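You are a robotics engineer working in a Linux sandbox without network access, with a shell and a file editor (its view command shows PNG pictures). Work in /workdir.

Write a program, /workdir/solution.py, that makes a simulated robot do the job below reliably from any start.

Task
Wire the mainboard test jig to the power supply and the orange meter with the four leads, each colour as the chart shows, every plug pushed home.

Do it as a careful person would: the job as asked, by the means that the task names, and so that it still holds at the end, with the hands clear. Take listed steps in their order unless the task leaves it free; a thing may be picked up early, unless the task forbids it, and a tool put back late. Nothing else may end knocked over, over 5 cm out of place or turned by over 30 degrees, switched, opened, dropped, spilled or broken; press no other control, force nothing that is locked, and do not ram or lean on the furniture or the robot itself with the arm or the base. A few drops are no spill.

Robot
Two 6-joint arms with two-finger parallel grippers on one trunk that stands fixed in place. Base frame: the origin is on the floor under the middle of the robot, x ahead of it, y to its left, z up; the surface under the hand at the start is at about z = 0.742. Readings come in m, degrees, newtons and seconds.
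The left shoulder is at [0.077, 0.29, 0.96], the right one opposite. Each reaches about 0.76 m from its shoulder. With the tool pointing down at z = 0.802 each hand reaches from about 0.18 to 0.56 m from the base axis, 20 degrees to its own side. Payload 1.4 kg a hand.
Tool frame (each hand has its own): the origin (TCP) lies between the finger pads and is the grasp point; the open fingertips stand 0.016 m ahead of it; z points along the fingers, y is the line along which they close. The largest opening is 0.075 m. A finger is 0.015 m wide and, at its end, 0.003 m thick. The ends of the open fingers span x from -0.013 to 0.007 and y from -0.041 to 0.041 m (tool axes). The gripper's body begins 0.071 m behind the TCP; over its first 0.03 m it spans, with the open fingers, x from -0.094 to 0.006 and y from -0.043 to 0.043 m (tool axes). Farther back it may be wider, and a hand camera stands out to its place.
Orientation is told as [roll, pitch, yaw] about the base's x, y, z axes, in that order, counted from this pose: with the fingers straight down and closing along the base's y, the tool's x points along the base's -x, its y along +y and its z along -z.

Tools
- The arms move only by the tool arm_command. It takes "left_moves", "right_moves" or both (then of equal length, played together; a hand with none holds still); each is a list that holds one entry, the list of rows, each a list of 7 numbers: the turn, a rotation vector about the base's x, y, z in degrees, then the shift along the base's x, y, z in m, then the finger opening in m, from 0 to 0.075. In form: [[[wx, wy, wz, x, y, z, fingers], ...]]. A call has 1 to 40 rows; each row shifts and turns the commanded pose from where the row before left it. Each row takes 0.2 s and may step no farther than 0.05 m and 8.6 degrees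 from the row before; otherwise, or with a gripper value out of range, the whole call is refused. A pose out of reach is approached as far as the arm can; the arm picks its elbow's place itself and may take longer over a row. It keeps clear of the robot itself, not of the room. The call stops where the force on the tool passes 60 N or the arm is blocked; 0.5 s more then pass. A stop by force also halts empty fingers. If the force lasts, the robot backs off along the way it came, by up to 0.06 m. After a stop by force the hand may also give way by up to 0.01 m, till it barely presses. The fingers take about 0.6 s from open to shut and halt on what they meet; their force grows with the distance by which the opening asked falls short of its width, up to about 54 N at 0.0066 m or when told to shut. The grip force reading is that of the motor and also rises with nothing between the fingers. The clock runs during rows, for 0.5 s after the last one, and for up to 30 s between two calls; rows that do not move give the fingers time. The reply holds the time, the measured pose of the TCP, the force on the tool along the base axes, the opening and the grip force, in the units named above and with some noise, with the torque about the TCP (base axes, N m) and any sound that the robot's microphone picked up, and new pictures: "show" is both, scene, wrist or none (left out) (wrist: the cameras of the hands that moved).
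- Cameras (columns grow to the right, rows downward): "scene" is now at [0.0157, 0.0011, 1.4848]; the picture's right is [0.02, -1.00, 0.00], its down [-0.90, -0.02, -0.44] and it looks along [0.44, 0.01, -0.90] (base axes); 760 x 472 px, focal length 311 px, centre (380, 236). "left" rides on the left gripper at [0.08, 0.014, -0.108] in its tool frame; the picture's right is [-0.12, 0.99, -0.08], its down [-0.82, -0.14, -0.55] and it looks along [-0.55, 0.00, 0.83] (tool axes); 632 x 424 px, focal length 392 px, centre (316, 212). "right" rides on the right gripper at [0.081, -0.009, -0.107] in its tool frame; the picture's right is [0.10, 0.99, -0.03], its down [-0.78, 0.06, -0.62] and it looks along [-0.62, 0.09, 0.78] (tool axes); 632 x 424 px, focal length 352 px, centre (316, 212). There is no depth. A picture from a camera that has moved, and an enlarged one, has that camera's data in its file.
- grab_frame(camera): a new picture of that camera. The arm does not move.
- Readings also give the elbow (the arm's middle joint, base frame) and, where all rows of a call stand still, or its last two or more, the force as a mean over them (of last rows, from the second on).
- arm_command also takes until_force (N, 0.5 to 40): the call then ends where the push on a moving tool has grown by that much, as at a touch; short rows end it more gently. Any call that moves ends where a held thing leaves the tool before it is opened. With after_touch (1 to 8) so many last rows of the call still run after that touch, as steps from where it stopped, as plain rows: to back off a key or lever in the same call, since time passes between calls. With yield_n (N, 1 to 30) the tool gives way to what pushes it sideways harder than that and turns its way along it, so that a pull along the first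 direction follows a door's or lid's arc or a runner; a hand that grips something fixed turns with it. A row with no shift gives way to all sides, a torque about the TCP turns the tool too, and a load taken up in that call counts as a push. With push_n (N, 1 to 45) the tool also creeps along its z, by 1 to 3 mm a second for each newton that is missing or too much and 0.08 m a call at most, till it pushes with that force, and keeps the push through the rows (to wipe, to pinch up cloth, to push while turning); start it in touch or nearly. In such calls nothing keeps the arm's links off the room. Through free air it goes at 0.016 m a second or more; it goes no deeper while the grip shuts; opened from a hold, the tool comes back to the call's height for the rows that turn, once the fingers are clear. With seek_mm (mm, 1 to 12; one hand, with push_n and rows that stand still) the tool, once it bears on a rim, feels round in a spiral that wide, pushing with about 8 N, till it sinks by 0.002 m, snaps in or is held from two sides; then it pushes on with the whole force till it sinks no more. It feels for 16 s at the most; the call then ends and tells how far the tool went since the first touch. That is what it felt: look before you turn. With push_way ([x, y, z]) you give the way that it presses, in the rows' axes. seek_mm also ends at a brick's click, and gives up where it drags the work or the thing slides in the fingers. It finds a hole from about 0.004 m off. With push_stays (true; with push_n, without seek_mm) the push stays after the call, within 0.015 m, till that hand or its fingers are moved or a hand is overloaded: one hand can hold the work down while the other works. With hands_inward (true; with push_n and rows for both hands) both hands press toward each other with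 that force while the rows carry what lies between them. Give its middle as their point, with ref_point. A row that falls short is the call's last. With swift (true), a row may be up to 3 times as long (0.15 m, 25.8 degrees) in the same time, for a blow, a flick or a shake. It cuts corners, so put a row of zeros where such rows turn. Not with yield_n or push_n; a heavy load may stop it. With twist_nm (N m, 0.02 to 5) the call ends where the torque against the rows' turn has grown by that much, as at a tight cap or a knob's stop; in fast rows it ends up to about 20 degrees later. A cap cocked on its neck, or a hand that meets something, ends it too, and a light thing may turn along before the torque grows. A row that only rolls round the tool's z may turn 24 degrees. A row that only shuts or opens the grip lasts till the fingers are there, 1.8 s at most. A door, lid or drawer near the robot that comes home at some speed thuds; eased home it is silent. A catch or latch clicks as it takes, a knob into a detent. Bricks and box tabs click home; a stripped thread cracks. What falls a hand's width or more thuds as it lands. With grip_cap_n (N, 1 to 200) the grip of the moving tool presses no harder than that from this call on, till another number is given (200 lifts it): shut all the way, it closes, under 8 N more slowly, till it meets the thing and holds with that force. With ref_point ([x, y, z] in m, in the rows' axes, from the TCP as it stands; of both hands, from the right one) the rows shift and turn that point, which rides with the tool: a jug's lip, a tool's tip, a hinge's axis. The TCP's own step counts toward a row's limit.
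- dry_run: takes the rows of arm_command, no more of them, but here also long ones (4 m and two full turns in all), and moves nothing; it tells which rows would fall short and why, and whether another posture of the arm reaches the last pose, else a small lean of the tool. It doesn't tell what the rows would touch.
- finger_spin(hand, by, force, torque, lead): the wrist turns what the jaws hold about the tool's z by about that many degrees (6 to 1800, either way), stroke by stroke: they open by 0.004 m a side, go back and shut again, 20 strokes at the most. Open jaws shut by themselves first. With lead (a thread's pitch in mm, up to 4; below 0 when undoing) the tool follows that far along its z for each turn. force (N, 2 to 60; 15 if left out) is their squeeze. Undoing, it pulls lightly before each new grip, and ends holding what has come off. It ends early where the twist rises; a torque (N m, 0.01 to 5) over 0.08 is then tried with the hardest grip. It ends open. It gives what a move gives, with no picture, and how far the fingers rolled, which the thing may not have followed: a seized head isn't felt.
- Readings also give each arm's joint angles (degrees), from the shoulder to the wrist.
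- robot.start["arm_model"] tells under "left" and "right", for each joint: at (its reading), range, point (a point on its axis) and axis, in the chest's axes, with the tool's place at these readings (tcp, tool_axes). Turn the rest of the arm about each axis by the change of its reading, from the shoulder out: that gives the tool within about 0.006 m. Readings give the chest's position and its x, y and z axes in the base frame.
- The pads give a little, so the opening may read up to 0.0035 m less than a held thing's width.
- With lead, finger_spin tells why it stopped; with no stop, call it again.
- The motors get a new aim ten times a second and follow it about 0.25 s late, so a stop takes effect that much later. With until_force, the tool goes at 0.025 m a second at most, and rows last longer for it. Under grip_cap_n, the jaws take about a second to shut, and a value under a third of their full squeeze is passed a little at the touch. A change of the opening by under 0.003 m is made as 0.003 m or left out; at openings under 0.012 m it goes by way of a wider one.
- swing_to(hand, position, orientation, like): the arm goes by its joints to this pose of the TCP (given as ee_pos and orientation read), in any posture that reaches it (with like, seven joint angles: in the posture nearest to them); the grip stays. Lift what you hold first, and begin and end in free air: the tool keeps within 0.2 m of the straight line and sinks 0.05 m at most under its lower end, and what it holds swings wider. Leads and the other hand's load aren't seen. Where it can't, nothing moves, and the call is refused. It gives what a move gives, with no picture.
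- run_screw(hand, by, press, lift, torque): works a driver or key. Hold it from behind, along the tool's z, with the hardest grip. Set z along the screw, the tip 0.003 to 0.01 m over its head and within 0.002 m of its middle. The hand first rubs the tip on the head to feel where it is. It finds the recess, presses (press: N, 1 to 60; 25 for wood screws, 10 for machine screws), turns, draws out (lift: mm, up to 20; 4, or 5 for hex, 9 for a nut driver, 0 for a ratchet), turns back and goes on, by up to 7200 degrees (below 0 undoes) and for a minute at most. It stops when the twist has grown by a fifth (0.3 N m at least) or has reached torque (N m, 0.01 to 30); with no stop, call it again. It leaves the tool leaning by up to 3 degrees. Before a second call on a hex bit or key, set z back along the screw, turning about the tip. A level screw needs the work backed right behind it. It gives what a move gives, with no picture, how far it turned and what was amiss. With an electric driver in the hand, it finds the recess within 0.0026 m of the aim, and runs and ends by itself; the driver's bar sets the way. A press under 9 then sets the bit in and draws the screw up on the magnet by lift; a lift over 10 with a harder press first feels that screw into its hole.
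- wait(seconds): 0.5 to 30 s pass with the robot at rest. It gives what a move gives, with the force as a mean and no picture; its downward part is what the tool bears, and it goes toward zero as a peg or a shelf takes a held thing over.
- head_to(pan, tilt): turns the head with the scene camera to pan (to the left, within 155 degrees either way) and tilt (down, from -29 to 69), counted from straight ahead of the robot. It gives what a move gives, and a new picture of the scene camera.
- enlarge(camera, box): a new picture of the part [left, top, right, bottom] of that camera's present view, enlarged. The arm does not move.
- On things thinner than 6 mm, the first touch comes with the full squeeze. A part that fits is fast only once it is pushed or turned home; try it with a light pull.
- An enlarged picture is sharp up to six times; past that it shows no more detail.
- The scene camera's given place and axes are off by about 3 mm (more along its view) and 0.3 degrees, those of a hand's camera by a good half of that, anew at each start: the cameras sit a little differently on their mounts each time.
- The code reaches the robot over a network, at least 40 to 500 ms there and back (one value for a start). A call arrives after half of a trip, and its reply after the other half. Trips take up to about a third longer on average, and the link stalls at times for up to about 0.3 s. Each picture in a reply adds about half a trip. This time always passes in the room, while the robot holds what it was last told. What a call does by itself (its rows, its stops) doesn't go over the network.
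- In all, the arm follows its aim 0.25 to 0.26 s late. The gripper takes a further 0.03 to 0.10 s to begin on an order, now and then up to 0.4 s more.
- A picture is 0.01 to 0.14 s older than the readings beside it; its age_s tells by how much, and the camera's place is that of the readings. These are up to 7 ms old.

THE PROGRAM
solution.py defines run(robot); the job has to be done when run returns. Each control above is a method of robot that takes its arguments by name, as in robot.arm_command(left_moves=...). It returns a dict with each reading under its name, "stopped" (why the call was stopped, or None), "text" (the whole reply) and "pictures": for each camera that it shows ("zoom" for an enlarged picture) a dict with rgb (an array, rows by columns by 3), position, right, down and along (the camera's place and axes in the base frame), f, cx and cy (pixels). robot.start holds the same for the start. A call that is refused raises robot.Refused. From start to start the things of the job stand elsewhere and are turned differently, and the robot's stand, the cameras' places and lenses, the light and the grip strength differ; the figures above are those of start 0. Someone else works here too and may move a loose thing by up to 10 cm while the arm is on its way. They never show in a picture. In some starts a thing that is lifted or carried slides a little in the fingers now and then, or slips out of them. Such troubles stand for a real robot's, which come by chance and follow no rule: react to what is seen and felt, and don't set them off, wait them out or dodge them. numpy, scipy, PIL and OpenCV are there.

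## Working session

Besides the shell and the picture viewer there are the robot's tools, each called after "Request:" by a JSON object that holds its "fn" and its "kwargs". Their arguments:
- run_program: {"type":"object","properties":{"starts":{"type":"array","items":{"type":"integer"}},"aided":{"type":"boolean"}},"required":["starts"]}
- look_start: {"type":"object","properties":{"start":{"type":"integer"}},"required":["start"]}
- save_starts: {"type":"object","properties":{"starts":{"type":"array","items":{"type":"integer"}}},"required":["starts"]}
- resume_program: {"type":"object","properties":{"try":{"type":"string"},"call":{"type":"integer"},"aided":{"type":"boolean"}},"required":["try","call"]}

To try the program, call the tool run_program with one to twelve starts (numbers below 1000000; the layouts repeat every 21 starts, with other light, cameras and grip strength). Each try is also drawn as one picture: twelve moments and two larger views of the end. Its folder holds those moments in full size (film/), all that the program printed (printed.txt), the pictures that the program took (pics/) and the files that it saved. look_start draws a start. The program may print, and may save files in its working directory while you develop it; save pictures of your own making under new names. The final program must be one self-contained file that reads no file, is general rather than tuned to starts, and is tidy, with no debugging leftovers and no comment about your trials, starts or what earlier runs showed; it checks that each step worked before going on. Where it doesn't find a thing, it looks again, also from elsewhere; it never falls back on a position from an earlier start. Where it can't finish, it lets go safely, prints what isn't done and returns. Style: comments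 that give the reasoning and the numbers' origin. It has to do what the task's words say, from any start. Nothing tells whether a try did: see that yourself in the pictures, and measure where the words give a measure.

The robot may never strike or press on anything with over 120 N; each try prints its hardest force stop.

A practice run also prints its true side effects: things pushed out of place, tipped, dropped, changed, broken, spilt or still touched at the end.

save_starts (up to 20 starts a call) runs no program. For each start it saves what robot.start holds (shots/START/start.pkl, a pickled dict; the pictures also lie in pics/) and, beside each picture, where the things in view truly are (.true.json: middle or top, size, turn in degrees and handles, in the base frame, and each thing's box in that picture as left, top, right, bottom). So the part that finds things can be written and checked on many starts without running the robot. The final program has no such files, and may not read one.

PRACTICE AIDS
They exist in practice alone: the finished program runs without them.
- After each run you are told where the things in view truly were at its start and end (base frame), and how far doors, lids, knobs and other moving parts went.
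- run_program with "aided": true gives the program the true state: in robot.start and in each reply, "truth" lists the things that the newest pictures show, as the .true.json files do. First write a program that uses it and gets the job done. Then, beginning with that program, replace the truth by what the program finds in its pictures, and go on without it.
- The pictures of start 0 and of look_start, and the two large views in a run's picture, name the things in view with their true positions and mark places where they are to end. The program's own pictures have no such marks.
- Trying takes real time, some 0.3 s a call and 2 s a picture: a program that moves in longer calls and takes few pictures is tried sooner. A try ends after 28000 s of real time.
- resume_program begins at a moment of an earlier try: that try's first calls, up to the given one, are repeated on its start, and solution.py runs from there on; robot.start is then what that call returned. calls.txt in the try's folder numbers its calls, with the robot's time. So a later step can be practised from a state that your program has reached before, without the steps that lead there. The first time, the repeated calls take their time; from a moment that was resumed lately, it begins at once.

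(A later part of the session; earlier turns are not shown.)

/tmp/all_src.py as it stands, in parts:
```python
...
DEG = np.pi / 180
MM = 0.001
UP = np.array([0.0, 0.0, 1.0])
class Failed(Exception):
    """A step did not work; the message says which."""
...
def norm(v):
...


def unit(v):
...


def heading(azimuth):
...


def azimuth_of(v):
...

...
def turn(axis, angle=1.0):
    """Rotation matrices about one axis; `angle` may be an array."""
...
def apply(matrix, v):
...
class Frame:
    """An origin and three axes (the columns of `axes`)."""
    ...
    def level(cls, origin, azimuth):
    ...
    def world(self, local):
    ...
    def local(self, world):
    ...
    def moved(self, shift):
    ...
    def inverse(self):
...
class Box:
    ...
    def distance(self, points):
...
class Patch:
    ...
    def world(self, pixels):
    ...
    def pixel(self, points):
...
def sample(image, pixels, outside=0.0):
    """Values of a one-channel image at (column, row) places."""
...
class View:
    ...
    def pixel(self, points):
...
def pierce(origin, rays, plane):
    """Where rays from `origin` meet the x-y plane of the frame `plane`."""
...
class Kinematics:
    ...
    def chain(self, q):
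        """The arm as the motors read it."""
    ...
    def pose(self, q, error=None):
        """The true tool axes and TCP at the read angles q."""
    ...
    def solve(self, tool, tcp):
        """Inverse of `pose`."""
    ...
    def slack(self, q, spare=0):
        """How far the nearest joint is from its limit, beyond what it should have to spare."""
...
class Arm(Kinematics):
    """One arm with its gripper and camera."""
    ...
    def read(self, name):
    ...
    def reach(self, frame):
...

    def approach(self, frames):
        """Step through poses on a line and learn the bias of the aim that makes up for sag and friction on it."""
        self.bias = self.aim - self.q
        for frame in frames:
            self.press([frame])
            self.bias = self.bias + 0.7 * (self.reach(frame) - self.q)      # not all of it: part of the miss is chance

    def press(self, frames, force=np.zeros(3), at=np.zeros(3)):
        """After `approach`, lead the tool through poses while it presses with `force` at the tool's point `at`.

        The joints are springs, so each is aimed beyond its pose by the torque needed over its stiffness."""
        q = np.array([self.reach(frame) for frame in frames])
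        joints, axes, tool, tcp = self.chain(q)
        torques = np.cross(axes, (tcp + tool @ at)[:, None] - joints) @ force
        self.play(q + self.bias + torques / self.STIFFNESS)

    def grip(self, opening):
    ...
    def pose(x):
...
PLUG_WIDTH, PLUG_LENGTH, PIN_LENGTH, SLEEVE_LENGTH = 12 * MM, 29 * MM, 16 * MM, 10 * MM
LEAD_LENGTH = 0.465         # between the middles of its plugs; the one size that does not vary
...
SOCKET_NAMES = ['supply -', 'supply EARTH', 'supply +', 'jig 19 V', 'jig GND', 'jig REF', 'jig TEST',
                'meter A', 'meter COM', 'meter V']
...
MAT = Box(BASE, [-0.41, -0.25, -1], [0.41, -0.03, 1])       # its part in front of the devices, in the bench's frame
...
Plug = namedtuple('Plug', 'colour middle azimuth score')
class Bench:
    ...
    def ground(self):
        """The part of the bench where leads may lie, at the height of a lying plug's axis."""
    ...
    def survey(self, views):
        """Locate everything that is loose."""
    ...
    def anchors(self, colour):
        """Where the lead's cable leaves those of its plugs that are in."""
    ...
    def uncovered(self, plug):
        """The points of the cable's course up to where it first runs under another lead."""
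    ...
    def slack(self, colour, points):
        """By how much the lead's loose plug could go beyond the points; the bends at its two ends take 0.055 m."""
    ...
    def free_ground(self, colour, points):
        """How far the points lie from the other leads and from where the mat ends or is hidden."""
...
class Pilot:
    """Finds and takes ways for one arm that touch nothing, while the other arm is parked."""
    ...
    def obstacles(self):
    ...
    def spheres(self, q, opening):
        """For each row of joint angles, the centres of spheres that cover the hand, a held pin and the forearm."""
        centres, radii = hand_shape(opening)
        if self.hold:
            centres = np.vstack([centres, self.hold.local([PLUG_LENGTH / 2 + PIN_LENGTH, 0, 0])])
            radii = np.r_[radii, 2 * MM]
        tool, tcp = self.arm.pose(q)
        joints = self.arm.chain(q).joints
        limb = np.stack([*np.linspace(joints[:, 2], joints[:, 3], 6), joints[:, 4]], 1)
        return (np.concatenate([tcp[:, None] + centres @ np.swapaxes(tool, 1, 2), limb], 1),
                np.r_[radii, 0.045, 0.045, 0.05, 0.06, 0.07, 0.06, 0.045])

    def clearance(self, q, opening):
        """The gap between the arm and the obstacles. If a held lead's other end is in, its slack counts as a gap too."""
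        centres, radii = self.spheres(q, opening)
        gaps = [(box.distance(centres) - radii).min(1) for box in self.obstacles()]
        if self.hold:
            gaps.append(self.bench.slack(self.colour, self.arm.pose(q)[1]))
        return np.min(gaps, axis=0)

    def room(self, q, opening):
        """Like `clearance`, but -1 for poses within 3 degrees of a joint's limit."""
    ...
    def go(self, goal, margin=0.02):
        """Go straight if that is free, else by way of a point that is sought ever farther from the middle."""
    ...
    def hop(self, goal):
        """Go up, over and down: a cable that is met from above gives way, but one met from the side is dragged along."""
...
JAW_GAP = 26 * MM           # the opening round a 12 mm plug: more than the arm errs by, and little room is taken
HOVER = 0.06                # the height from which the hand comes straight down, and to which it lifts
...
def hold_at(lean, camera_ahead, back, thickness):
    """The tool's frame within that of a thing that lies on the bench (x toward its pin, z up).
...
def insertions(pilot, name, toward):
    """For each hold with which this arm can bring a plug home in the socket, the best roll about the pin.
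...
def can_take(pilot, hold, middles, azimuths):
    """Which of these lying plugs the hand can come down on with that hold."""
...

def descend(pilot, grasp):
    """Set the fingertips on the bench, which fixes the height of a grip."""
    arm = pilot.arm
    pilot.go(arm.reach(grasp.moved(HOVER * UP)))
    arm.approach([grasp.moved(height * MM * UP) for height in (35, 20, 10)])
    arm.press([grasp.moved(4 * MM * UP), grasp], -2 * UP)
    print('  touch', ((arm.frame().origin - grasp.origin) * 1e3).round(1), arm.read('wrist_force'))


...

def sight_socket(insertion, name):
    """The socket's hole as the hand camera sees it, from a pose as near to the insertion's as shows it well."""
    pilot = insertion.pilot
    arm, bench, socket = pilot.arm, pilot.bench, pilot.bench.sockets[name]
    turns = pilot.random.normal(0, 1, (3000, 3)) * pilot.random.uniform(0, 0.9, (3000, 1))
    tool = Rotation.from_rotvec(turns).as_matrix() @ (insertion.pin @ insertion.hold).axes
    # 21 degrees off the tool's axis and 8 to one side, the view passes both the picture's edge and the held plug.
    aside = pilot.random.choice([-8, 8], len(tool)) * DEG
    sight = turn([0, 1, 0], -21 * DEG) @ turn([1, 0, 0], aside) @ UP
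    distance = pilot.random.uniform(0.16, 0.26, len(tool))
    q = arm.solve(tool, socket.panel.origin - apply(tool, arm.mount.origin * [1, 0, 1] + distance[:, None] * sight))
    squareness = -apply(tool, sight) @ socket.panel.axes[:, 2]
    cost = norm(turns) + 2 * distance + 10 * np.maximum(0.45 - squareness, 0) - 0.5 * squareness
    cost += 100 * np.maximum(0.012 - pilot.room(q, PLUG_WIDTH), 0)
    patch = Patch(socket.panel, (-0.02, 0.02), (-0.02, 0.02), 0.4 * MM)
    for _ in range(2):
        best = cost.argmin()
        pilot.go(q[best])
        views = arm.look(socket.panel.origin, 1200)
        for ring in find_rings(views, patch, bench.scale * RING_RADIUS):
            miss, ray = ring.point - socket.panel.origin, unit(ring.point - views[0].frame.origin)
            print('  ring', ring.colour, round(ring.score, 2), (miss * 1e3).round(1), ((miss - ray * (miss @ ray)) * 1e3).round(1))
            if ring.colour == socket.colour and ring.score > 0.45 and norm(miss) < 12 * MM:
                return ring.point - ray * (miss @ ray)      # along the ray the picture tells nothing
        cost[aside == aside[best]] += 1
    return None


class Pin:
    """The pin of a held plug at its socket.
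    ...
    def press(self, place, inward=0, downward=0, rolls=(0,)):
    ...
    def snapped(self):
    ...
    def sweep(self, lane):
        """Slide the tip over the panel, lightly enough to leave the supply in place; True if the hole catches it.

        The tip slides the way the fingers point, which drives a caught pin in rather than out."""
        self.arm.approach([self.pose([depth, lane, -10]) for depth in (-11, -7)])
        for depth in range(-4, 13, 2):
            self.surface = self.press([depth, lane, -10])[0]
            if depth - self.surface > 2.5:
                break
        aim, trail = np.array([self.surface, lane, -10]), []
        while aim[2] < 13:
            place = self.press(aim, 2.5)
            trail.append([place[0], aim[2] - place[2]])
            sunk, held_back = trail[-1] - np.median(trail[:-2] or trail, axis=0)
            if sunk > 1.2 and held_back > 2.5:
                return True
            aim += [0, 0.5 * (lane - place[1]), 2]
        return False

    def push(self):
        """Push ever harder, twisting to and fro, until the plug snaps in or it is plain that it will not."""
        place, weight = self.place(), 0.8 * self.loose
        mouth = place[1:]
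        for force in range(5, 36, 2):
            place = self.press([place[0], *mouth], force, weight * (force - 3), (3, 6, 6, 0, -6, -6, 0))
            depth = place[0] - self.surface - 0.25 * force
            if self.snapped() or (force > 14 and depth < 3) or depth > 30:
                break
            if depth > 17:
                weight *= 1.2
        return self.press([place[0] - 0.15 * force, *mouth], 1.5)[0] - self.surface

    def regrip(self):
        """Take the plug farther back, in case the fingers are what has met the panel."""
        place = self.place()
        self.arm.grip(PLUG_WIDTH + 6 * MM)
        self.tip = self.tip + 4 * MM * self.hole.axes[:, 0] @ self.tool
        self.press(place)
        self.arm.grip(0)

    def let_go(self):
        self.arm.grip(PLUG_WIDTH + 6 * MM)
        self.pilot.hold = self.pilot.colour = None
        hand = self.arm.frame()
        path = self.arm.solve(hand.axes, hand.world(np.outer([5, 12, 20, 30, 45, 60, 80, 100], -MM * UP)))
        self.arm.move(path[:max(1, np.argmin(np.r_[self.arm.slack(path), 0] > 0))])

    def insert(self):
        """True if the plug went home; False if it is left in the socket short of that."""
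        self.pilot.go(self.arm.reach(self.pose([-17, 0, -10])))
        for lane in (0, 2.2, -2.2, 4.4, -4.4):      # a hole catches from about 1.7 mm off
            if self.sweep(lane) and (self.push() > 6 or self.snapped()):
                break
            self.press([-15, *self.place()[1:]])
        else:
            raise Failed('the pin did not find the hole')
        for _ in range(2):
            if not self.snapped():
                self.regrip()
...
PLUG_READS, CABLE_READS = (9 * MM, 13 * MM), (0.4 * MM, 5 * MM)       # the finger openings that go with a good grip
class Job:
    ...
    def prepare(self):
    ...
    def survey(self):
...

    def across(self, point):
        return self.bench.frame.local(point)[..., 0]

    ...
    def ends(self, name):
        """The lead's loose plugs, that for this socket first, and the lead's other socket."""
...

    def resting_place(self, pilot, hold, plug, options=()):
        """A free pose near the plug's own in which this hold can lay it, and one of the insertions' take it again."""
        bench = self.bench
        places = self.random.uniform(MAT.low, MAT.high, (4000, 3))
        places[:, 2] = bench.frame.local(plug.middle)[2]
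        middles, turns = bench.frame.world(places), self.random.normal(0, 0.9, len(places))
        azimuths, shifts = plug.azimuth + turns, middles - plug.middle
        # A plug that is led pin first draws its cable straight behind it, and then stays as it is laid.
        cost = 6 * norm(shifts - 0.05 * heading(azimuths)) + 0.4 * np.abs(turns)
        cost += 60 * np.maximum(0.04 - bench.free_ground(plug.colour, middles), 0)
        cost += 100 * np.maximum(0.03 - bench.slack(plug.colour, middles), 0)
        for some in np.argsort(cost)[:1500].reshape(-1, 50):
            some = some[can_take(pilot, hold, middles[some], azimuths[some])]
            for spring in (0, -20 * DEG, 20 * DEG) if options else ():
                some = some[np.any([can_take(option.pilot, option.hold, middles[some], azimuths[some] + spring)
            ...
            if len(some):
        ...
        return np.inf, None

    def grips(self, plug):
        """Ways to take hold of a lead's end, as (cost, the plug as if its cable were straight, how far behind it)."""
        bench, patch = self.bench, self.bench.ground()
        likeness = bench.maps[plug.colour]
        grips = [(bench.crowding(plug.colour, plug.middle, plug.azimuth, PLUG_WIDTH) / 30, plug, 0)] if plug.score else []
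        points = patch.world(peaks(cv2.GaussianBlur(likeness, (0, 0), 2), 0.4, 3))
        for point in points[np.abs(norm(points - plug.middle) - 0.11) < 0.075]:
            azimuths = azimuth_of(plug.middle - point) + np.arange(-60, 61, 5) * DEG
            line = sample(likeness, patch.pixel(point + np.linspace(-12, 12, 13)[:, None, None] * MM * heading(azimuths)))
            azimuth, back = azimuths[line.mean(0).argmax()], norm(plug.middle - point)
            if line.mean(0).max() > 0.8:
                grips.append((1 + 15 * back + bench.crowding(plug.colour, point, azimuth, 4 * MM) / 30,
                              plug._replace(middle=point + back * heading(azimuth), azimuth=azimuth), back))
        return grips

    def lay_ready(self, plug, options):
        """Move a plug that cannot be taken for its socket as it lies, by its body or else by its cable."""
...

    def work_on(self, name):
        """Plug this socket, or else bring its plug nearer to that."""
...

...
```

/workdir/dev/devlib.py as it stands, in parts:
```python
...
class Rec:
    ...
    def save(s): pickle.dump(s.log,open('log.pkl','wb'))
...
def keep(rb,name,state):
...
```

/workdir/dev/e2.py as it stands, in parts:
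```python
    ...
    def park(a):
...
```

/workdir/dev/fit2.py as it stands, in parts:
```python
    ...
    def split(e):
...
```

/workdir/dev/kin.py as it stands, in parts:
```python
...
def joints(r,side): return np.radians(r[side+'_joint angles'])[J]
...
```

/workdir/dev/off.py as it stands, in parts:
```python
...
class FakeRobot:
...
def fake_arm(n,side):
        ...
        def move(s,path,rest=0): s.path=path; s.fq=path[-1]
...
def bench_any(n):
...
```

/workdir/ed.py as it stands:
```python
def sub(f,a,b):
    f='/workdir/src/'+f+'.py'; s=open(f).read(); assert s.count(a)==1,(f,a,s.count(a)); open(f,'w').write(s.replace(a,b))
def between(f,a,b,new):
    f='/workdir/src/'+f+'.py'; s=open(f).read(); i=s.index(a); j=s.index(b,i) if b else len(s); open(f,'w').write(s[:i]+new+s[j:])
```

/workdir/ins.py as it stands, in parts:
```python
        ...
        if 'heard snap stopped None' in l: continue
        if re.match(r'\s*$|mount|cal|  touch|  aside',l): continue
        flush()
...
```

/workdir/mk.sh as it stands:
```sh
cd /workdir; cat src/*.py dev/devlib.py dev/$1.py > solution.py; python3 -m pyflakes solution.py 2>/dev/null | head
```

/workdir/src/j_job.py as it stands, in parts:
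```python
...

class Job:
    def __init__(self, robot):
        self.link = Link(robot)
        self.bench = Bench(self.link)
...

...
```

View /workdir/view/a.png

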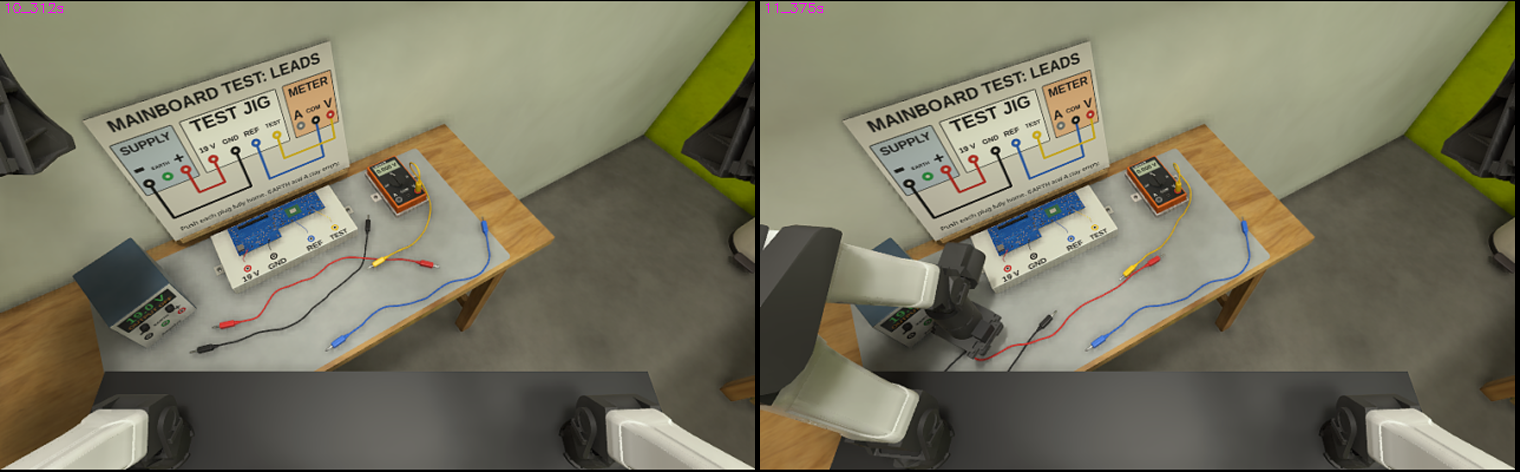

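```bash
cd /workdir && python3 - <<'E'
from ed import *
between('f_plan',"        joints = self.arm.chain(q).joints\n","    def clearance",'''        joints, axes, _, _ = self.arm.chain(q)
        motor = joints[:, 4] - 0.065 * axes[:, 4]       # it stands out along the wrist's yaw axis
        limb = np.stack([*np.linspace(joints[:, 2], joints[:, 3], 6), joints[:, 4], motor], 1)
        return np.concatenate([tcp[:, None] + centres @ np.swapaxes(tool, 1, 2), limb], 1), np.r_[radii, [0.05] * 8]

''')
between('c_arm',"    def approach(self","    def press(",'''    def approach(self, frames):
        """Step through poses on a line and learn the bias of the aim that makes up for sag and friction on it."""
        self.bias = self.aim - self.q
        for frame in frames:
            self.press([frame])
            if norm(self.read('wrist_force')) > 30:     # twice what friction makes of the reading
                raise Failed(f'the {self.side} hand met something')
            self.bias = self.bias + 0.7 * (self.reach(frame) - self.q)      # not all of it: part of the miss is chance

''')
between('i_skill',"def descend(","def sight_socket",'''def descend(pilot, grasp, lowest):
    """Lower the hand to a height over the grasp, or until it is held up; returns the height that it has come to."""
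    arm = pilot.arm
    pilot.hop(arm.reach(grasp.moved(HOVER * UP)))
    arm.approach([grasp.moved(height * MM * UP) for height in (42, 30, 21, 15)])
    for aim in np.arange(11 * MM, lowest - MM, -3 * MM):
        arm.press([grasp.moved(aim * UP)])
        height = (arm.frame().origin - grasp.origin)[2]
        if height > aim + 2 * MM:
            break
    print('  touch', round(aim * 1e3), ((arm.frame().origin - grasp.origin) * 1e3).round(1), arm.read('wrist_force'))
    arm.press([grasp.moved((height - MM) * UP)])
    return height


def pick(pilot, plug, hold, widths):
    """Take a lead with that hold. The fingertips are set on the bench, which fixes the height of the grip."""
    arm, grasp = pilot.arm, Frame.level(plug.middle, plug.azimuth) @ hold
    arm.opening = JAW_GAP
    if descend(pilot, grasp, -4 * MM) < 7 * MM:     # they may stand on a cable, but on nothing thicker
        pilot.hold = hold
        arm.grip(0)
    width = arm.read('grip_width')
    print('  grip', width, ((arm.frame().origin - grasp.origin) * 1e3).round(1), arm.read('wrist_force'))
    if not widths[0] < width < widths[1]:
        arm.grip(JAW_GAP)
        pilot.hold = None
    arm.press([grasp.moved(share * HOVER * UP) for share in (0.3, 0.6, 1)])
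    if not pilot.hold:
        raise Failed(f'the fingers stayed {width / MM:.1f} mm apart and did not get the {plug.colour} lead')


def lay_down(pilot, place):
    """Lay the held plug on the bench in the pose `place`."""
    grasp = place @ pilot.hold
    descend(pilot, grasp, 2 * MM)
    pilot.arm.grip(JAW_GAP)
    pilot.hold = None
    pilot.arm.press([grasp.moved(share * HOVER * UP) for share in (0.3, 0.6, 1)])


def dangle(pilot, spot):
    """Hold the lead up so that its other plug hangs just over the spot, or as near to that as the arm can."""
    arm, random, count = pilot.arm, pilot.random, 4000
    misses = random.normal(0, 1, (count, 3)) * random.uniform(0, 0.3, (count, 1)) ** 2
    tops = spot + (LEAD_LENGTH + 0.07) * UP + misses
    pitch, yaw, roll = random.uniform([50, -50, -110], [140, 50, 110], (count, 3)).T * DEG
    tool = arm.chain(np.c_[azimuth_of(tops - arm.foot), pitch, np.zeros((count, 2)), yaw, roll]).tool
    bend = apply(tool, pilot.hold.local([-0.055, 0, 0]))        # the cable turns down this far behind the held plug
    q = arm.solve(tool, tops - bend)
    cost = 30 * norm(misses) + 15 * bend[:, 2] + 0.4 * norm((q - arm.q)[:, 4:])
    cost += 200 * np.maximum(0.03 - pilot.room(q, PLUG_WIDTH), 0)
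    best = cost.argmin()
    print('  dangle', pilot.bench.frame.local(spot)[:2].round(2), misses[best].round(2), bend[best].round(2), np.degrees(q[best]).round())
    pilot.go(q[best])


''')
between('i_skill',"    def push(self):",None,'''    def push(self):
        """Push ever harder, twisting to and fro, until the plug snaps in or it is plain that it will not.

        The supply would slide away, so it is also pressed down on the bench by the pin. Returns the pin's depth."""
        mouth = place = self.place()
        weight = 1.0 * self.loose
        for force in range(4, 37, 2):
            place = self.press(place if self.loose else [place[0], *mouth[1:]], force, weight * force, (3, 6, 6, 0, -6, -6, 0))
            depth = place[0] - self.surface - 0.25 * force      # the hand bends by this much more than the motors read
            slipped = (self.hole.axes @ (mouth - place))[2] > 4 + 0.25 * weight * force
            if self.snapped() or slipped or (force > 14 and depth < 3) or depth > 24:
                break
            if depth > 16:      # deeper than the pin is long: the supply slides
                weight *= 1.25
        self.press(place - self.hole.axes.T @ (0.15 * force * (self.hole.axes[:, 0] - weight * UP)), 1.5)
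        return depth

    def let_go(self):
        self.arm.grip(PLUG_WIDTH + 6 * MM)
        self.pilot.hold = None
        hand = self.arm.frame()
        path = self.arm.solve(hand.axes, hand.world(np.outer([5, 12, 20, 30, 45, 60, 80, 100], -MM * UP)))
        free = self.pilot.room(path, self.arm.opening) > -5 * MM
        self.arm.move(path[:2 + np.argmin(np.r_[free[2:], False])])

    def insert(self):
        self.pilot.hop(self.arm.reach(self.pose([-17, 0, -10])))
        for lane in (0, 2.2, -2.2, 4.4, -4.4):      # a hole catches from about 1.7 mm off
            depth = self.push() if self.sweep(lane) else 0
            if self.snapped():
                return self.let_go()
            place = self.place()
            self.arm.press([self.pose([out, *place[1:]]) for out in np.linspace(place[0], -15, 6)])
            if depth > 6:
                raise Failed('the plug did not snap in')
        raise Failed('the pin did not find the hole')


''')
sub('i_skill','''            if depth - self.surface > 2.5:
                break
''','''            if depth - self.surface > 2.5:
                break
        else:
            self.press([-15, lane, -10])
            raise Failed('the pin met no panel')
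''')

between('j_job',"    def across(self","    def resting_place",'''    def partner(self, name):
        """The socket for the other end of the same lead."""
        return next(other for other in self.wiring if self.wiring[other] == self.wiring[name] and other != name)

    def side(self, name):
        """-1 for a socket whose lead goes to the supply on the left, 1 if it goes to the meter on the right."""
        return -1 if 'supply' in name + self.partner(name) else 1

    def open_sockets(self):
        """The sockets whose turn it is. The jig is screwed down and comes first; the light meter comes last,
        when little is left to do that could pull at it. A socket that keeps failing is put off."""
        def rank(name):
            return self.tries[name] // 6, ['jig', 'supply', 'meter'].index(name.split()[0])

        names = [name for name in self.wiring if name not in self.bench.wired]
        return [name for name in names if rank(name) == min(map(rank, names))]

    def landing(self, name):
        """Where the loose plug of this socket's lead should lie: in the open on its own side, with the cable straight."""
        bench, colour = self.bench, self.wiring[name]
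        places = self.random.uniform(MAT.low, MAT.high, (3000, 3)) * [1, 1, 0]
        spots = bench.frame.world(places[self.side(name) * places[:, 0] > 0.1])
        socket = pierce(bench.sockets[name].panel.origin, UP, bench.frame)
        free = bench.free_ground(colour, np.linspace(spots, (spots + socket) / 2, 10))
        cost = np.abs(norm(spots - socket) - 0.34) + 5 * np.maximum(0.05 - free[0], 0) + np.maximum(0.03 - free, 0).mean(0)
        return spots[np.argmin(cost - 0.3 * np.abs(bench.frame.local(spots)[:, 0]))]

''')
between('j_job',"    def grips(self","    def lay_ready",'''    def grips(self, plug):
        """Ways to take hold of a lead's end, as (cost, the plug as if its cable were straight, how far behind it)."""
        bench, course = self.bench, self.bench.course(plug)
        grips = [(bench.crowding(plug.colour, plug.middle, plug.azimuth, PLUG_WIDTH) / 30, plug, 0)] if plug.score else []
        seen = sample(bench.maps[plug.colour], bench.ground().pixel(course))
        lengths = np.cumsum(norm(np.diff(course, axis=0)))
        for i in range(15, len(course) - 15, 8):
            back, azimuth = lengths[i], azimuth_of(course[i - 15] - course[i + 15])
            if 0.035 < back < 0.19 and seen[i - 15:i + 15].mean() > 0.8:
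                grips.append((1 + 15 * back + bench.crowding(plug.colour, course[i], azimuth, 4 * MM) / 30,
                              plug._replace(middle=course[i] + back * heading(azimuth), azimuth=azimuth), back))
        return grips

''')
between('j_job',"    def work_on(self",None,'''    def turn_to(self, colour):
        for pilot in self.pilots:
            pilot.colour = colour

    def tasks(self, name):
        """What could be done next for this socket, one task for each loose plug of its colour."""
        bench, colour = self.bench, self.wiring[name]
        self.turn_to(colour)
        toward = unit(bench.sockets[self.partner(name)].panel.origin - bench.sockets[name].panel.origin)
        options = sorted((option for pilot in self.pilots for option in insertions(pilot, name, toward)),
                         key=lambda option: option.cost)
        options = [option for option in options if option.cost < options[0].cost + 1 + 0.3 * self.tries[name]]
        for plug in bench.plugs:
            if plug.colour == colour and options:
                crowding = bench.crowding(colour, plug.middle, plug.azimuth, PLUG_WIDTH)
                fitting = [option for option in options if plug.score and crowding <= 20 + 15 * self.tries[name] and
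                           can_take(option.pilot, option.hold, plug.middle, [plug.azimuth])[0]]
                course, free = bench.course(plug), bench.uncovered(plug)
                # Best is a lead of which little has to be drawn out from under others, and that comes away toward
                # its own side. The outer sockets of the jig go first, as the inner leads will arch past them.
                cost = 4 * (1 - len(free) / len(course)) + (len(free) < len(course))
                cost -= 2 * self.side(name) * bench.frame.local(free[-1])[0]
                cost += (fitting[0].cost - options[0].cost if fitting else 2) + min(crowding / 30, 3)
                cost += self.tries[name] * 0.5 + (name in ('jig GND', 'jig REF', 'meter V'))
                print('   task', name, bench.frame.local(plug.middle)[:2].round(2), round(plug.azimuth / DEG), 'free %.1f' % (len(free) / len(course)), 'crowd', crowding, len(fitting), round(cost, 1))
                yield Task(cost, name, plug, free[-1], options, fitting[0] if fitting else None)

    def work_on(self, task):
        """Plug the task's socket, or else lay its plug ready for that."""
        bench, name, insertion = self.bench, task.name, task.insertion
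        self.turn_to(task.plug.colour)
        print(name, task.plug.colour, bench.frame.local(task.plug.middle)[:2].round(2), insertion and (insertion.pilot.arm.side, round(insertion.cost, 1), insertion.hold.axes[0].round(2)))
        if not insertion:
            return self.lay_ready(task.plug, task.options)
        pilot = insertion.pilot
        pick(pilot, task.plug, insertion.hold, PLUG_READS)
        if not bench.anchors(pilot.colour):
            # The leads lie woven together, and would hook into each other once both their ends were in. So this
            # one is peeled up, lifted free, and trailed down again on its own side on the way to the socket.
            dangle(pilot, task.pivot)
            dangle(pilot, self.landing(name))
        hole = sight_socket(insertion, name)
        if hole is None and 'supply' in name and self.tries[name] % 2:
            raise Failed('it was not seen where it had been')
        if pilot.arm.read('grip_width') < PLUG_READS[0]:
            raise Failed('the plug has slipped from the fingers')
        Pin(insertion, bench.sockets[name].panel.origin if hole is None else hole, 'supply' in name).insert()
        bench.wired[name] = task.plug.colour

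    def put_down(self, pilot):
        """Lay what the hand holds on free ground nearby."""
        if pilot.arm.grip(0) < CABLE_READS[0]:
            pilot.hold = None
            return
        held = pilot.arm.frame() @ pilot.hold.inverse()
        below = pierce(held.origin, UP, self.bench.ground().frame)
        plug = Plug(pilot.colour, below, azimuth_of(held.axes[:, 1]) - 90 * DEG, 1)
        _, place = self.resting_place(pilot, pilot.hold, plug)
        if not place:
            raise Failed(f'no place was found for the {pilot.colour} lead')
        lay_down(pilot, place)

    def clear_away(self):
        """Lay down whatever is held, and park. A hand that cannot lay its lead down lets go where it is."""
        for pilot, attempt in itertools.product(self.pilots, range(6)):
            try:
                if pilot.hold and attempt < 3:
                    self.put_down(pilot)
                if pilot.arm.opening == 0:
                    pilot.arm.grip(JAW_GAP)
                pilot.hold = None
                if np.abs(pilot.arm.q - Arm.PARK).max() > 10 * DEG:
                    pilot.hop(Arm.PARK)
            except Failed as trouble:
                print(f'Clearing away: {trouble}.')

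    def step(self):
        tasks = [task for name in self.open_sockets() for task in self.tasks(name)]
        if not tasks:
            raise Failed('neither arm reaches ' + ' or '.join(self.open_sockets()))
        task = min(tasks, key=lambda task: task.cost)
        self.tries[task.name] += 1
        try:
            self.work_on(task)
        except Failed as trouble:
            print(f'{task.name}: {trouble}.')
        self.clear_away()
        self.survey()


''')
E
cat > dev/d6.py <<'E'
RESUME=None
STEPS=20
def run(robot):
    global dangle
    rb=Rec(robot); d0=dangle; snaps=[0]
    def dangle(pilot,spot):
        d0(pilot,spot); r=rb.head_to(pan=0,tilt=45); im=r['pictures']['scene']['rgb']
        cv2.imwrite('hang_%d_%d.jpg'%(sum(job.tries.values()),snaps[0]%2),np.uint8(im)[...,::-1]); snaps[0]+=1
    try:
        if RESUME: job=back(rb,RESUME[0]); rb.base=RESUME[1]
        else:
            job=Job(rb); job.prepare(); job.survey(); keep(rb,'s0',job)
        for i in range(STEPS):
            if not job.open_sockets(): break
            job.step(); keep(rb,'s%d'%sum(job.tries.values()),job)
        print('OPEN',job.open_sockets())
    except Exception:
        import traceback; print(traceback.format_exc()[-900:])
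    finally:
        rb.save(); print(' '*3000)
E
cat > t3.py <<'E'
exec(open('/workdir/dev/off.py').read())
for n in map(int,sys.argv[1:]):
    b=bench_any(n); job=Job.__new__(Job); job.bench=b; job.wiring=b.wiring; job.tries=dict.fromkeys(SOCKET_NAMES,0); job.random=np.random.default_rng(0)
    job.pilots=[Pilot(fake_arm(n,s),b) for s in ('left','right')]
    print('==',n); t=time.time()
    T=min([t for name in job.open_sockets() for t in job.tasks(name)],key=lambda t:t.cost); print(T.name,time.time()-t)
    if T.insertion:
        p=T.insertion.pilot; job.turn_to(T.plug.colour); p.arm.opening=JAW_GAP
        p.hop(p.arm.reach((Frame.level(T.plug.middle,T.plug.azimuth)@T.insertion.hold).moved(HOVER*UP))); p.hold=T.insertion.hold; p.arm.opening=0
        dangle(p,T.pivot); dangle(p,job.landing(T.name)); p.hold=None
    for name in ('supply -','supply +','meter COM','meter V'):
        job.turn_to(job.wiring[name]); b.plugs=[]
        o=sorted([o for p in job.pilots for o in insertions(p,name,-b.frame.axes[:,0])],key=lambda o:o.cost)
        print(name,[(x.pilot.arm.side[0],'AB'[int(x.hold.axes[0,0]<0)]+'%.0f'%np.degrees(np.arcsin(x.hold.axes[0,2])),'%.1f'%x.cost) for x in o[:4]])
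E
python3 t3.py 5 8
```

```text
== 5
   task jig 19 V [ 0.24 -0.1 ] 287 free 0.3 crowd 72 0 8.2Traceback (most recent call last):
  File "/workdir/t3.py", line 6, in <module>
    T=min([t for name in job.open_sockets() for t in job.tasks(name)],key=lambda t:t.cost); print(T.name,time.time()-t)
                                                     ~~~~~~~~~^^^^^^
  File "/tmp/all_src.py", line 1430, in tasks
    yield Task(cost, name, plug, free[-1], options, fitting[0] if fitting else None)
          ^^^^
NameError: name 'Task' is not defined
```

```bash
cd /workdir && python3 - <<'E'
from ed import *
sub('j_job',"\n\nclass Job:","""
# `pivot` is where the plug's cable first runs under another lead, or ends. `options` are the good ways into the
# socket, and `insertion` is the best of them for which the plug can be taken as it lies, if any.
Task = namedtuple('Task', 'cost name plug pivot options insertion')


class Job:""")
E
python3 t3.py 5 8 10
```

```text
== 5
   task jig 19 V [ 0.24 -0.1 ] 287 free 0.3 crowd 72 0 8.2
   task jig 19 V [-0.21 -0.11] 91 free 0.3 crowd 8 1 4.3
   task jig GND [ 0.16 -0.07] 285 free 0.3 crowd 0 2 5.0
   task jig GND [-0.28 -0.17] 98 free 0.6 crowd 0 1 3.8
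   task jig REF [-0.05 -0.13] 88 free 0.4 crowd 84 0 8.9
   task jig REF [ 0.39 -0.05] 273 free 0.6 crowd 0 1 4.0
   task jig TEST [ 0.32 -0.09] 274 free 0.1 crowd 0 2 4.3
   task jig TEST [-0.12 -0.11] 105 free 0.3 crowd 156 0 8.7
jig GND 5.4086692333221436
  dangle [ 0.  -0.1] [-0. -0. -0.] [-0.02 -0.04 -0.01] [-45.  13.  26.  88. -36.  82.]
  dangle [-0.36 -0.13] [-0.  0. -0.] [ 0.03 -0.03 -0.02] [  2.   4.  41.  89. -56.  88.]
supply - [('l', 'B50', '0.2'), ('l', 'B40', '0.8'), ('l', 'B30', '2.2'), ('l', 'B20', '4.3')]
supply + [('r', 'B50', '0.2'), ('l', 'B50', '0.2'), ('r', 'B40', '0.4'), ('l', 'B40', '1.4')]
meter COM [('r', 'A29', '0.3'), ('r', 'B50', '0.6'), ('l', 'A29', '0.6'), ('r', 'B40', '1.2')]
meter V [('r', 'A29', '0.3'), ('r', 'B50', '0.6'), ('l', 'A29', '0.7'), ('r', 'B40', '0.8')]
== 8
   task jig 19 V [-0.19 -0.09] 45 free 0.6 crowd 0 0 4.7
   task jig 19 V [ 0.2  -0.17] 320 free 0.4 crowd 0 2 3.4
   task jig GND [ 0.17 -0.02] 355 free 0.5 crowd 0 0 6.1
   task jig GND [-0.21 -0.16] 83 free 0.5 crowd 0 0 6.0
   task jig REF [-0.01 -0.22] 127 free 1.0 crowd 0 2 0.2
   task jig REF [ 0.4  -0.16] 0 free 1.0 crowd 0 0 3.0
   task jig TEST [-0.11 -0.13] 111 free 1.0 crowd 140 0 4.4
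   task jig TEST [ 0.32 -0.13] 278 free 1.0 crowd 8 2 0.8
jig REF 5.081496238708496
  dangle [ 0.4  -0.16] [-0.    0.02 -0.01] [-0.04  0.01  0.03] [-49.  56.  20. -20.   5.  24.]
  dangle [ 0.32 -0.2 ] [ 0. -0.  0.] [-0.05 -0.   -0.01] [-47.  39.  52. -39.  26.  78.]
supply - []
supply + [('l', 'A11', '2.3'), ('l', 'A5', '2.3'), ('l', 'A-1', '2.5'), ('l', 'A17', '2.5')]
meter COM [('r', 'A29', '0.4'), ('r', 'B50', '0.7'), ('l', 'A29', '0.7'), ('r', 'B40', '1.1')]
meter V [('r', 'A29', '0.4'), ('r', 'B50', '0.7'), ('l', 'A29', '0.7'), ('r', 'B40', '0.9')]
== 10
   task jig 19 V [-0.26 -0.12] 98 free 1.0 crowd 4 1 0.8
   task jig 19 V [ 0.15 -0.05] 321 free 1.0 crowd 0 3 -0.5
   task jig GND [-0.35 -0.16] 94 free 1.0 crowd 0 1 1.6
   task jig GND [ 0.11 -0.15] 277 free 1.0 crowd 0 2 0.3
   task jig REF [ 0.29 -0.22] 311 free 1.0 crowd 0 0 3.2
   task jig REF [-0.13 -0.19] 100 free 1.0 crowd 0 2 0.4
   task jig TEST [ 0.36 -0.07] 339 free 0.7 crowd 0 1 2.5
   task jig TEST [-0.   -0.05] 81 free 0.3 crowd 0 0 5.6
jig 19 V 5.394840478897095
  dangle [-0.26 -0.12] [ 0.03 -0.03 -0.04] [-0.03 -0.03  0.01] [ 49.  50.  42. -50. -49. -26.]
  dangle [-0.36 -0.11] [ 0.03 -0.07 -0.01] [-0.   -0.03  0.04] [ 58.  51.  33. -29. -22.  17.]
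supply - [('r', 'B50', '0.1'), ('l', 'B40', '0.7'), ('l', 'B50', '0.9'), ('l', 'A11', '1.6')]
supply + [('r', 'B50', '0.1'), ('l', 'B50', '0.9'), ('l', 'A11', '1.5'), ('l', 'A17', '1.6')]
meter COM [('r', 'A29', '0.4'), ('r', 'B50', '0.6'), ('l', 'A29', '0.7'), ('r', 'A23', '1.0')]
meter V [('r', 'A29', '0.4'), ('r', 'B50', '0.6'), ('r', 'B40', '0.8'), ('r', 'A23', '1.0')]
```

```bash
cd /workdir && cat > t4.py <<'E'
exec(open('/workdir/dev/off.py').read())
n=8;b=bench_any(n); b.plugs=[]; pickle.dump(b,open('/tmp/b8.pkl','wb'))
name='supply -'; panel=b.sockets[name].panel; print(panel.origin,panel.axes[:,2])
for s in ('left','right'):
  p=Pilot(fake_arm(n,s),b); arm=p.arm
  rolls = np.arange(-180, 180, 4) * DEG
  pins = panel.axes @ turn(UP, rolls) @ np.transpose([[0, 0, -1], [-1, 0, 0], [0, 1, 0]])
  home = panel.world(b.scale * PLUG_LENGTH / 2 * UP)
  for ca in (True,False):
    for lean in (50,40,29,17,5,-5,-15,-25):
      if ca and lean>29: continue
      hold=hold_at(lean*DEG,ca,0.004,0.012)
      poses=[arm.solve(pins @ hold.axes, home + pins @ (hold.origin - [out, 0, 0])) for out in (0,0.028)]
      sl=np.min([arm.slack(q) for q in poses],0)
      G=np.min([[ (bx.distance(c)-r).min(1) for bx in p.obstacles()] for c,r in [p.spheres(q,0.015) for q in poses]],0)
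      sc=np.minimum(sl/DEG-3,G.min(0)*1e3+4); i=sc.argmax()
      print(s,'AB'[1-ca],lean,'roll',round(rolls[i]/DEG),'slack %.0f'%(sl[i]/DEG),'room %.0f'%(G.min(0)[i]*1e3),'box',G[:,i].argmin(),np.degrees(poses[0][i]).round())
E
python3 t4.py
```

```text
[0.2429 0.4261 0.7815] [-0.683  -0.7304  0.    ]
left A 29 roll -76 slack 20 room -50 box 13 [-22.  60. 116.  75. -50.  98.]
left A 17 roll -72 slack 17 room -34 box 13 [-16.  56. 112.  79. -43. 101.]
left A 5 roll -64 slack 10 room -19 box 13 [ -9.  49. 110.  79. -36. 108.]
left A -5 roll -60 slack 6 room -6 box 7 [ -3.  47. 106.  82. -29. 112.]
left A -15 roll -60 slack 5 room -20 box 6 [  2.  50.  99.  89. -24. 113.]
left A -25 roll -64 slack 2 room -33 box 6 [  5.  57.  89.  99. -19. 110.]
left B 50 roll -80 slack 14 room -53 box 13 [-19.  61. 112.  74. -74. -76.]
left B 40 roll -80 slack 18 room -56 box 13 [-14.  62. 105.  83. -68. -77.]
left B 29 roll -68 slack 28 room -31 box 13 [ -8.  49. 108.  72. -60. -65.]
left B 17 roll 4 slack 13 room -28 box 6 [ 36.  -4. 142.  24.   1. -11.]
left B 5 roll 36 slack 27 room -26 box 13 [ 61.  18. 129.  38.  36.  14.]
left B -5 roll 44 slack 36 room -25 box 13 [ 63.  31. 116.  54.  40.  25.]
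left B -15 roll 68 slack 15 room -15 box 6 [67. 57. 93. 87. 49. 57.]
left B -25 roll 68 slack 6 room -23 box 6 [63. 62. 84. 96. 44. 60.]
right A 29 roll -100 slack -0 room -70 box 16 [ 71. 108.  12. -43. -36. -79.]
right A 17 roll -100 slack -12 room -73 box 16 [ 68. 114.  -0. -41. -51. -75.]
right A 5 roll -100 slack -12 room -70 box 16 [ 65. 114.  -0. -49. -64. -67.]
right A -5 roll -92 slack -12 room -70 box 16 [ 64. 109.  -0. -30. -78. -81.]
right A -15 roll -100 slack -36 room -55 box 16 [  63.  113.   -0. -110.  -80.   -6.]
right A -25 roll -68 slack -44 room -50 box 13 [ 63.  93.  -0. 113. -68. 161.]
right B 50 roll -96 slack -1 room -67 box 16 [ 69. 107.  11. -33. -18.  96.]
right B 40 roll -96 slack -12 room -66 box 16 [ 67. 112.  -0. -28. -30.  97.]
right B 29 roll -84 slack -12 room -58 box 16 [ 64. 105.  -0.  -9. -43.  82.]
right B 17 roll -80 slack -12 room -68 box 16 [ 63. 102.  -0.   4. -55.  73.]
right B 5 roll -112 slack -17 room -66 box 16 [ 63. 115.  -0. -73. -59. 135.]
right B -5 roll -108 slack -29 room -59 box 16 [ 63. 113.  -0. -84. -69. 147.]
right B -15 roll -124 slack -53 room -58 box 13 [  64.  114.   -0. -116.  -57.  171.]
right B -25 roll -32 slack -12 room -60 box 13 [ 68.  88.  -0. 108. -37.   8.]
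```

```bash
cd /workdir && bash mk.sh d6
```

```text
(no output)
```

Request:
{"fn": "run_program", "kwargs": {"starts": [5,7,0]}}

```text
start 5: the program ran to its end; ended at 1869 s after 1100 calls; force stops 0; side effects: none; picture: runs/032_start5/film.png
truly, at the start (base frame, m): red patch lead middle [0.395, 0.059, 0.75]; red banana plug middle [0.406, 0.292, 0.751], turned 3.0 degrees; red banana plug middle [0.399, -0.17, 0.755], turned 15.0 degrees; yellow patch lead middle [0.399, -0.018, 0.75]; yellow banana plug middle [0.393, 0.209, 0.751], turned 15.0 degrees; yellow banana plug middle [0.404, -0.249, 0.751], turned 2.0 degrees; black patch lead middle [0.387, 0.134, 0.749]; black banana plug middle [0.34, 0.364, 0.751], turned 10.0 degrees; black banana plug middle [0.435, -0.096, 0.751], turned 13.0 degrees; blue patch lead middle [0.4, -0.094, 0.749]; blue banana plug middle [0.372, 0.137, 0.751], turned -1.0 degrees; blue banana plug middle [0.441, -0.324, 0.751], turned 2.0 degrees; small power supply middle [0.536, 0.316, 0.806], turned -73.0 degrees; orange meter middle [0.537, -0.218, 0.763], turned -92.0 degrees
truly, at the end (base frame, m): red patch lead middle [0.344, 0.255, 0.752]; red banana plug middle [0.315, 0.151, 0.754], turned 73.0 degrees; red banana plug middle [0.484, 0.382, 0.751], turned 5.0 degrees; yellow patch lead middle [0.312, 0.378, 0.751]; yellow banana plug middle [0.363, 0.252, 0.751], turned 63.0 degrees; yellow banana plug middle [0.404, 0.304, 0.751], turned -169.0 degrees; black patch lead middle [0.346, 0.272, 0.751]; black banana plug middle [0.335, 0.115, 0.751], turned 84.0 degrees; black banana plug middle [0.435, 0.392, 0.751], turned 90.0 degrees; blue patch lead middle [0.412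, -0.089, 0.754]; blue banana plug middle [0.448, -0.158, 0.751], turned 88.0 degrees; blue banana plug middle [0.337, 0.023, 0.753], turned 107.0 degrees

start 7: the program ran to its end; ended at 2200 s after 1318 calls; force stops 0; side effects: none; picture: runs/032_start7/film.png
truly, at the start (base frame, m): red patch lead middle [0.46, -0.018, 0.747]; red banana plug middle [0.48, 0.219, 0.749], turned -5.0 degrees; red banana plug middle [0.442, -0.255, 0.749], turned -4.0 degrees; yellow patch lead middle [0.438, -0.152, 0.749]; yellow banana plug middle [0.499, 0.064, 0.749], turned -37.0 degrees; yellow banana plug middle [0.434, -0.382, 0.749], turned 5.0 degrees; black patch lead middle [0.323, 0.026, 0.746]; black banana plug middle [0.416, 0.215, 0.749], turned -62.0 degrees; black banana plug middle [0.362, -0.198, 0.749], turned 15.0 degrees; blue patch lead middle [0.296, -0.243, 0.746]; blue banana plug middle [0.408, -0.046, 0.749], turned -61.0 degrees; blue banana plug middle [0.246, -0.466, 0.749], turned 9.0 degrees; orange meter middle [0.548, -0.388, 0.762], turned -98.0 degrees; small power supply middle [0.628, 0.147, 0.808], turned -76.0 degrees
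truly, at the end (base frame, m): red patch lead middle [0.379, 0.106, 0.769]; red banana plug middle [0.455, 0.234, 0.749], turned -176.0 degrees; red banana plug middle [0.347, 0.014, 0.756], turned -101.0 degrees; yellow patch lead middle [0.407, -0.061, 0.751]; yellow banana plug middle [0.472, -0.076, 0.751], turned -23.0 degrees; yellow banana plug middle [0.389, -0.147, 0.75], turned 79.0 degrees; black patch lead middle [0.448, 0.011, 0.759]; black banana plug middle [0.455, 0.027, 0.752], turned 44.0 degrees; black banana plug middle [0.406, 0.124, 0.751], turned -38.0 degrees; blue patch lead middle [0.319, -0.154, 0.751]; blue banana plug middle [0.393, -0.323, 0.749], turned 75.0 degrees; blue banana plug middle [0.37, -0.068, 0.75], turned 145.0 degrees; door lever middle [0.254, 0.599, 1.024], turned to -0.0 degrees (shut 0.0, open 40.0)
truly, parts that move: door lever turns from 0 (shut) to 40 (open) degrees: -0 at the start, -0 to -0 on the way, -0 at the end

start 0: the program ran to its end; ended at 1985 s after 1161 calls; force stops 1, the hardest at 60 N; side effects: none; picture: runs/032_start0/film.png
truly, at the start (base frame, m): red patch lead middle [0.354, 0.104, 0.746]; red banana plug middle [0.37, 0.329, 0.748], turned -29.0 degrees; red banana plug middle [0.407, -0.123, 0.748], turned 12.0 degrees; yellow patch lead middle [0.354, -0.127, 0.746]; yellow banana plug middle [0.399, 0.093, 0.748], turned -15.0 degrees; yellow banana plug middle [0.399, -0.341, 0.748], turned -5.0 degrees; black patch lead middle [0.28, 0.0, 0.746]; black banana plug middle [0.246, 0.223, 0.748], turned 17.0 degrees; black banana plug middle [0.23, -0.222, 0.748], turned -9.0 degrees; blue patch lead middle [0.266, -0.128, 0.745]; blue banana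 plug middle [0.234, 0.092, 0.748], turned 33.0 degrees; blue banana plug middle [0.318, -0.337, 0.748], turned 33.0 degrees; small power supply middle [0.447, 0.247, 0.806], turned -87.0 degrees; orange meter middle [0.504, -0.289, 0.76], turned -86.0 degrees
truly, at the end (base frame, m): red patch lead middle [0.418, 0.198, 0.822]; red banana plug middle [0.28, 0.097, 0.751], turned 85.0 degrees; yellow patch lead middle [0.311, -0.141, 0.748]; yellow banana plug middle [0.298, -0.106, 0.751], turned 118.0 degrees; yellow banana plug middle [0.293, -0.283, 0.748], turned -95.0 degrees; black patch lead middle [0.347, 0.19, 0.792]; black banana plug middle [0.34, 0.278, 0.748], turned -38.0 degrees; black banana plug middle [0.271, 0.168, 0.75], turned 146.0 degrees; blue patch lead middle [0.346, -0.073, 0.752]; blue banana plug middle [0.242, -0.102, 0.748], turned 23.0 degrees; blue banana plug middle [0.368, -0.237, 0.748], turned -173.0 degrees
```

```bash
cd /workdir && sed -i "s/|  touch|  aside/|  touch|   task/" ins.py && grep -v '^   task' runs/032_start5/printed.txt | head -40 | cut -c1-200; for s in 5 7 0; do grep -E '^(jig|supply|meter|Clear).*: ' runs/032_start$s/printed.txt | cut -d: -f2 | cut -c1-60| sort | uniq -c; done
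```

```text
mount [ 0.2466 -2.297   3.3929]
mount [-2.434   0.6309  4.0228]
cal 1.3366763835470412 0.0011799135740064607 [ 0.0002 -0.0001 -0.0033  0.0013 -0.0028] [ 1.3 -0.2  0.8  0.8  0.7  0.4  1.4  0.1 -0.8  0.2 -1.3 -0.4 -0.4 -1.9 -0.3  1.  -0.1 -1.6  0.7 -0.7 -0.2  1.   0
KEPT s0 at call 98 t 0 cpu 19
jig GND black [-0.28 -0.17] ('left', 0.6, array([0.87, 0.  , 0.48]))
  touch -4 [ 1.4  0.2 -0.4] [-0.9, -3.0, 9.2]
  grip 0.0103 [-0.5  0.3  0.3] [0.3, -1.1, 3.0]
  dangle [ 0.  -0.1] [ 0. -0.  0.] [-0.02 -0.04 -0.01] [-49.  12.  30.  84. -44.  81.]
  dangle [-0.36 -0.13] [ 0. -0.  0.] [ 0.03 -0.03 -0.02] [  1.  -7.  61.  66. -58.  92.]
  ring plain 0.75 [-1.5 -2.2  0. ] [-1.5 -2.2 -0. ]
    press [ -4   0 -10] 0 0 [-4.3 -0.3 -9.5] [-3.  1. -0.]
    press [ -2   0 -10] 0 0 [-3.5  0.7 -8.7] [-1. -1. -3.]
    press [  0   0 -10] 0 0 [ 0.8  1.  -9.6] [-2. -1. -2.]
    press [  2   0 -10] 0 0 [ 2.1  1.  -9.5] [-2. -0. -2.]
    press [  4   0 -10] 0 0 [ 2.4  1.2 -8.3] [-2. -0. -0.]
    press [  6   0 -10] 0 0 [ 2.5  1.2 -6.8] [-4.  0. -2.]
    press [  2.5   0.  -10. ] 2.5 0 [ 2.7  0.3 -8.7] [-1. -1.  3.]
    press [ 2.5 -0.1 -8. ] 2.5 0 [ 3.   0.3 -8. ] [-4. -0. -5.]
    press [ 2.5 -0.3 -6. ] 2.5 0 [ 3.1  0.4 -6. ] [-5.  1. -3.]
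    press [ 2.5 -0.5 -4. ] 2.5 0 [ 2.7  0.  -4.4] [-5. -1. -3.]
    press [ 2.5 -0.5 -2. ] 2.5 0 [ 3.   0.5 -2.6] [-4. -0. -3.]
    press [ 2.5 -0.8  0. ] 2.5 0 [ 4.3  0.8 -1.5] [-2. -1. -1.]
    press [ 2.5 -1.1  2. ] 2.5 0 [ 5.7  1.5 -0.8] [-5.  1. -5.]
    press [ 5.7  1.5 -0.8] 4 0.0 [ 7.6  2.3 -1.5] [-3.  0.  1.]
    press [ 7.6  1.5 -0.8] 6 0.0 [ 9.3  2.3 -1.8] [-6. -1.  0.]
    press [ 9.3  1.5 -0.8] 8 0.0 [13.3  1.9 -2.3] [-5. -2. -0.]
    press [12.1  1.9 -2.3] 1.5 0 [10.9  1.  -1.2] [ 1. -1.  5.]
jig GND: the plug did not snap in.
  touch 2 [-0.4  0.5  3.2] [-2.9, 1.1, 1.0]
KEPT s1 at call 167 t 0 cpu 29
jig GND black [-0.12 -0.17] ('left', 0.6, array([0.87, 0.  , 0.48]))
  touch 5 [-1.  -0.2  8.1] [-1.2, 1.0, 4.0]
  grip 0.0262 [-1.  -0.5  8.4] [-0.7, 1.2, 2.5]
jig GND: the fingers stayed 26.2 mm apart and did not get the black lead.
KEPT s2 at call 188 t 0 cpu 36
jig GND black [-0.11 -0.17] ('left', 0.6, array([0.87, 0.  , 0.48]))
  touch 5 [ 0.1 -0.1  7.4] [-1.5, 0.3, 2.4]
  grip 0.0262 [-0.3  0.1  7.6] [0.9, -0.6, 2.2]
jig GND: the fingers stayed 26.2 mm apart and did not get the black lead.
KEPT s3 at call 209 t 0 cpu 44
      3  no way was found to lay the red plug ready.
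      1  the fingers stayed 14.0 mm apart and did not get the red le
      2  the fingers stayed 26.2 mm apart and did not get the black 
     11  the plug did not snap in.
     15  the plug did not snap in.
      1  no free way was found for the left arm.
      2  the fingers stayed 14.9 mm apart and did not get the blue l
      1  the fingers stayed 15.2 mm apart and did not get the blue l
      2  the fingers stayed 15.5 mm apart and did not get the yellow
      1  the fingers stayed 15.8 mm apart and did not get the red le
      1  the left arm was stopped
     10  the plug did not snap in.
```

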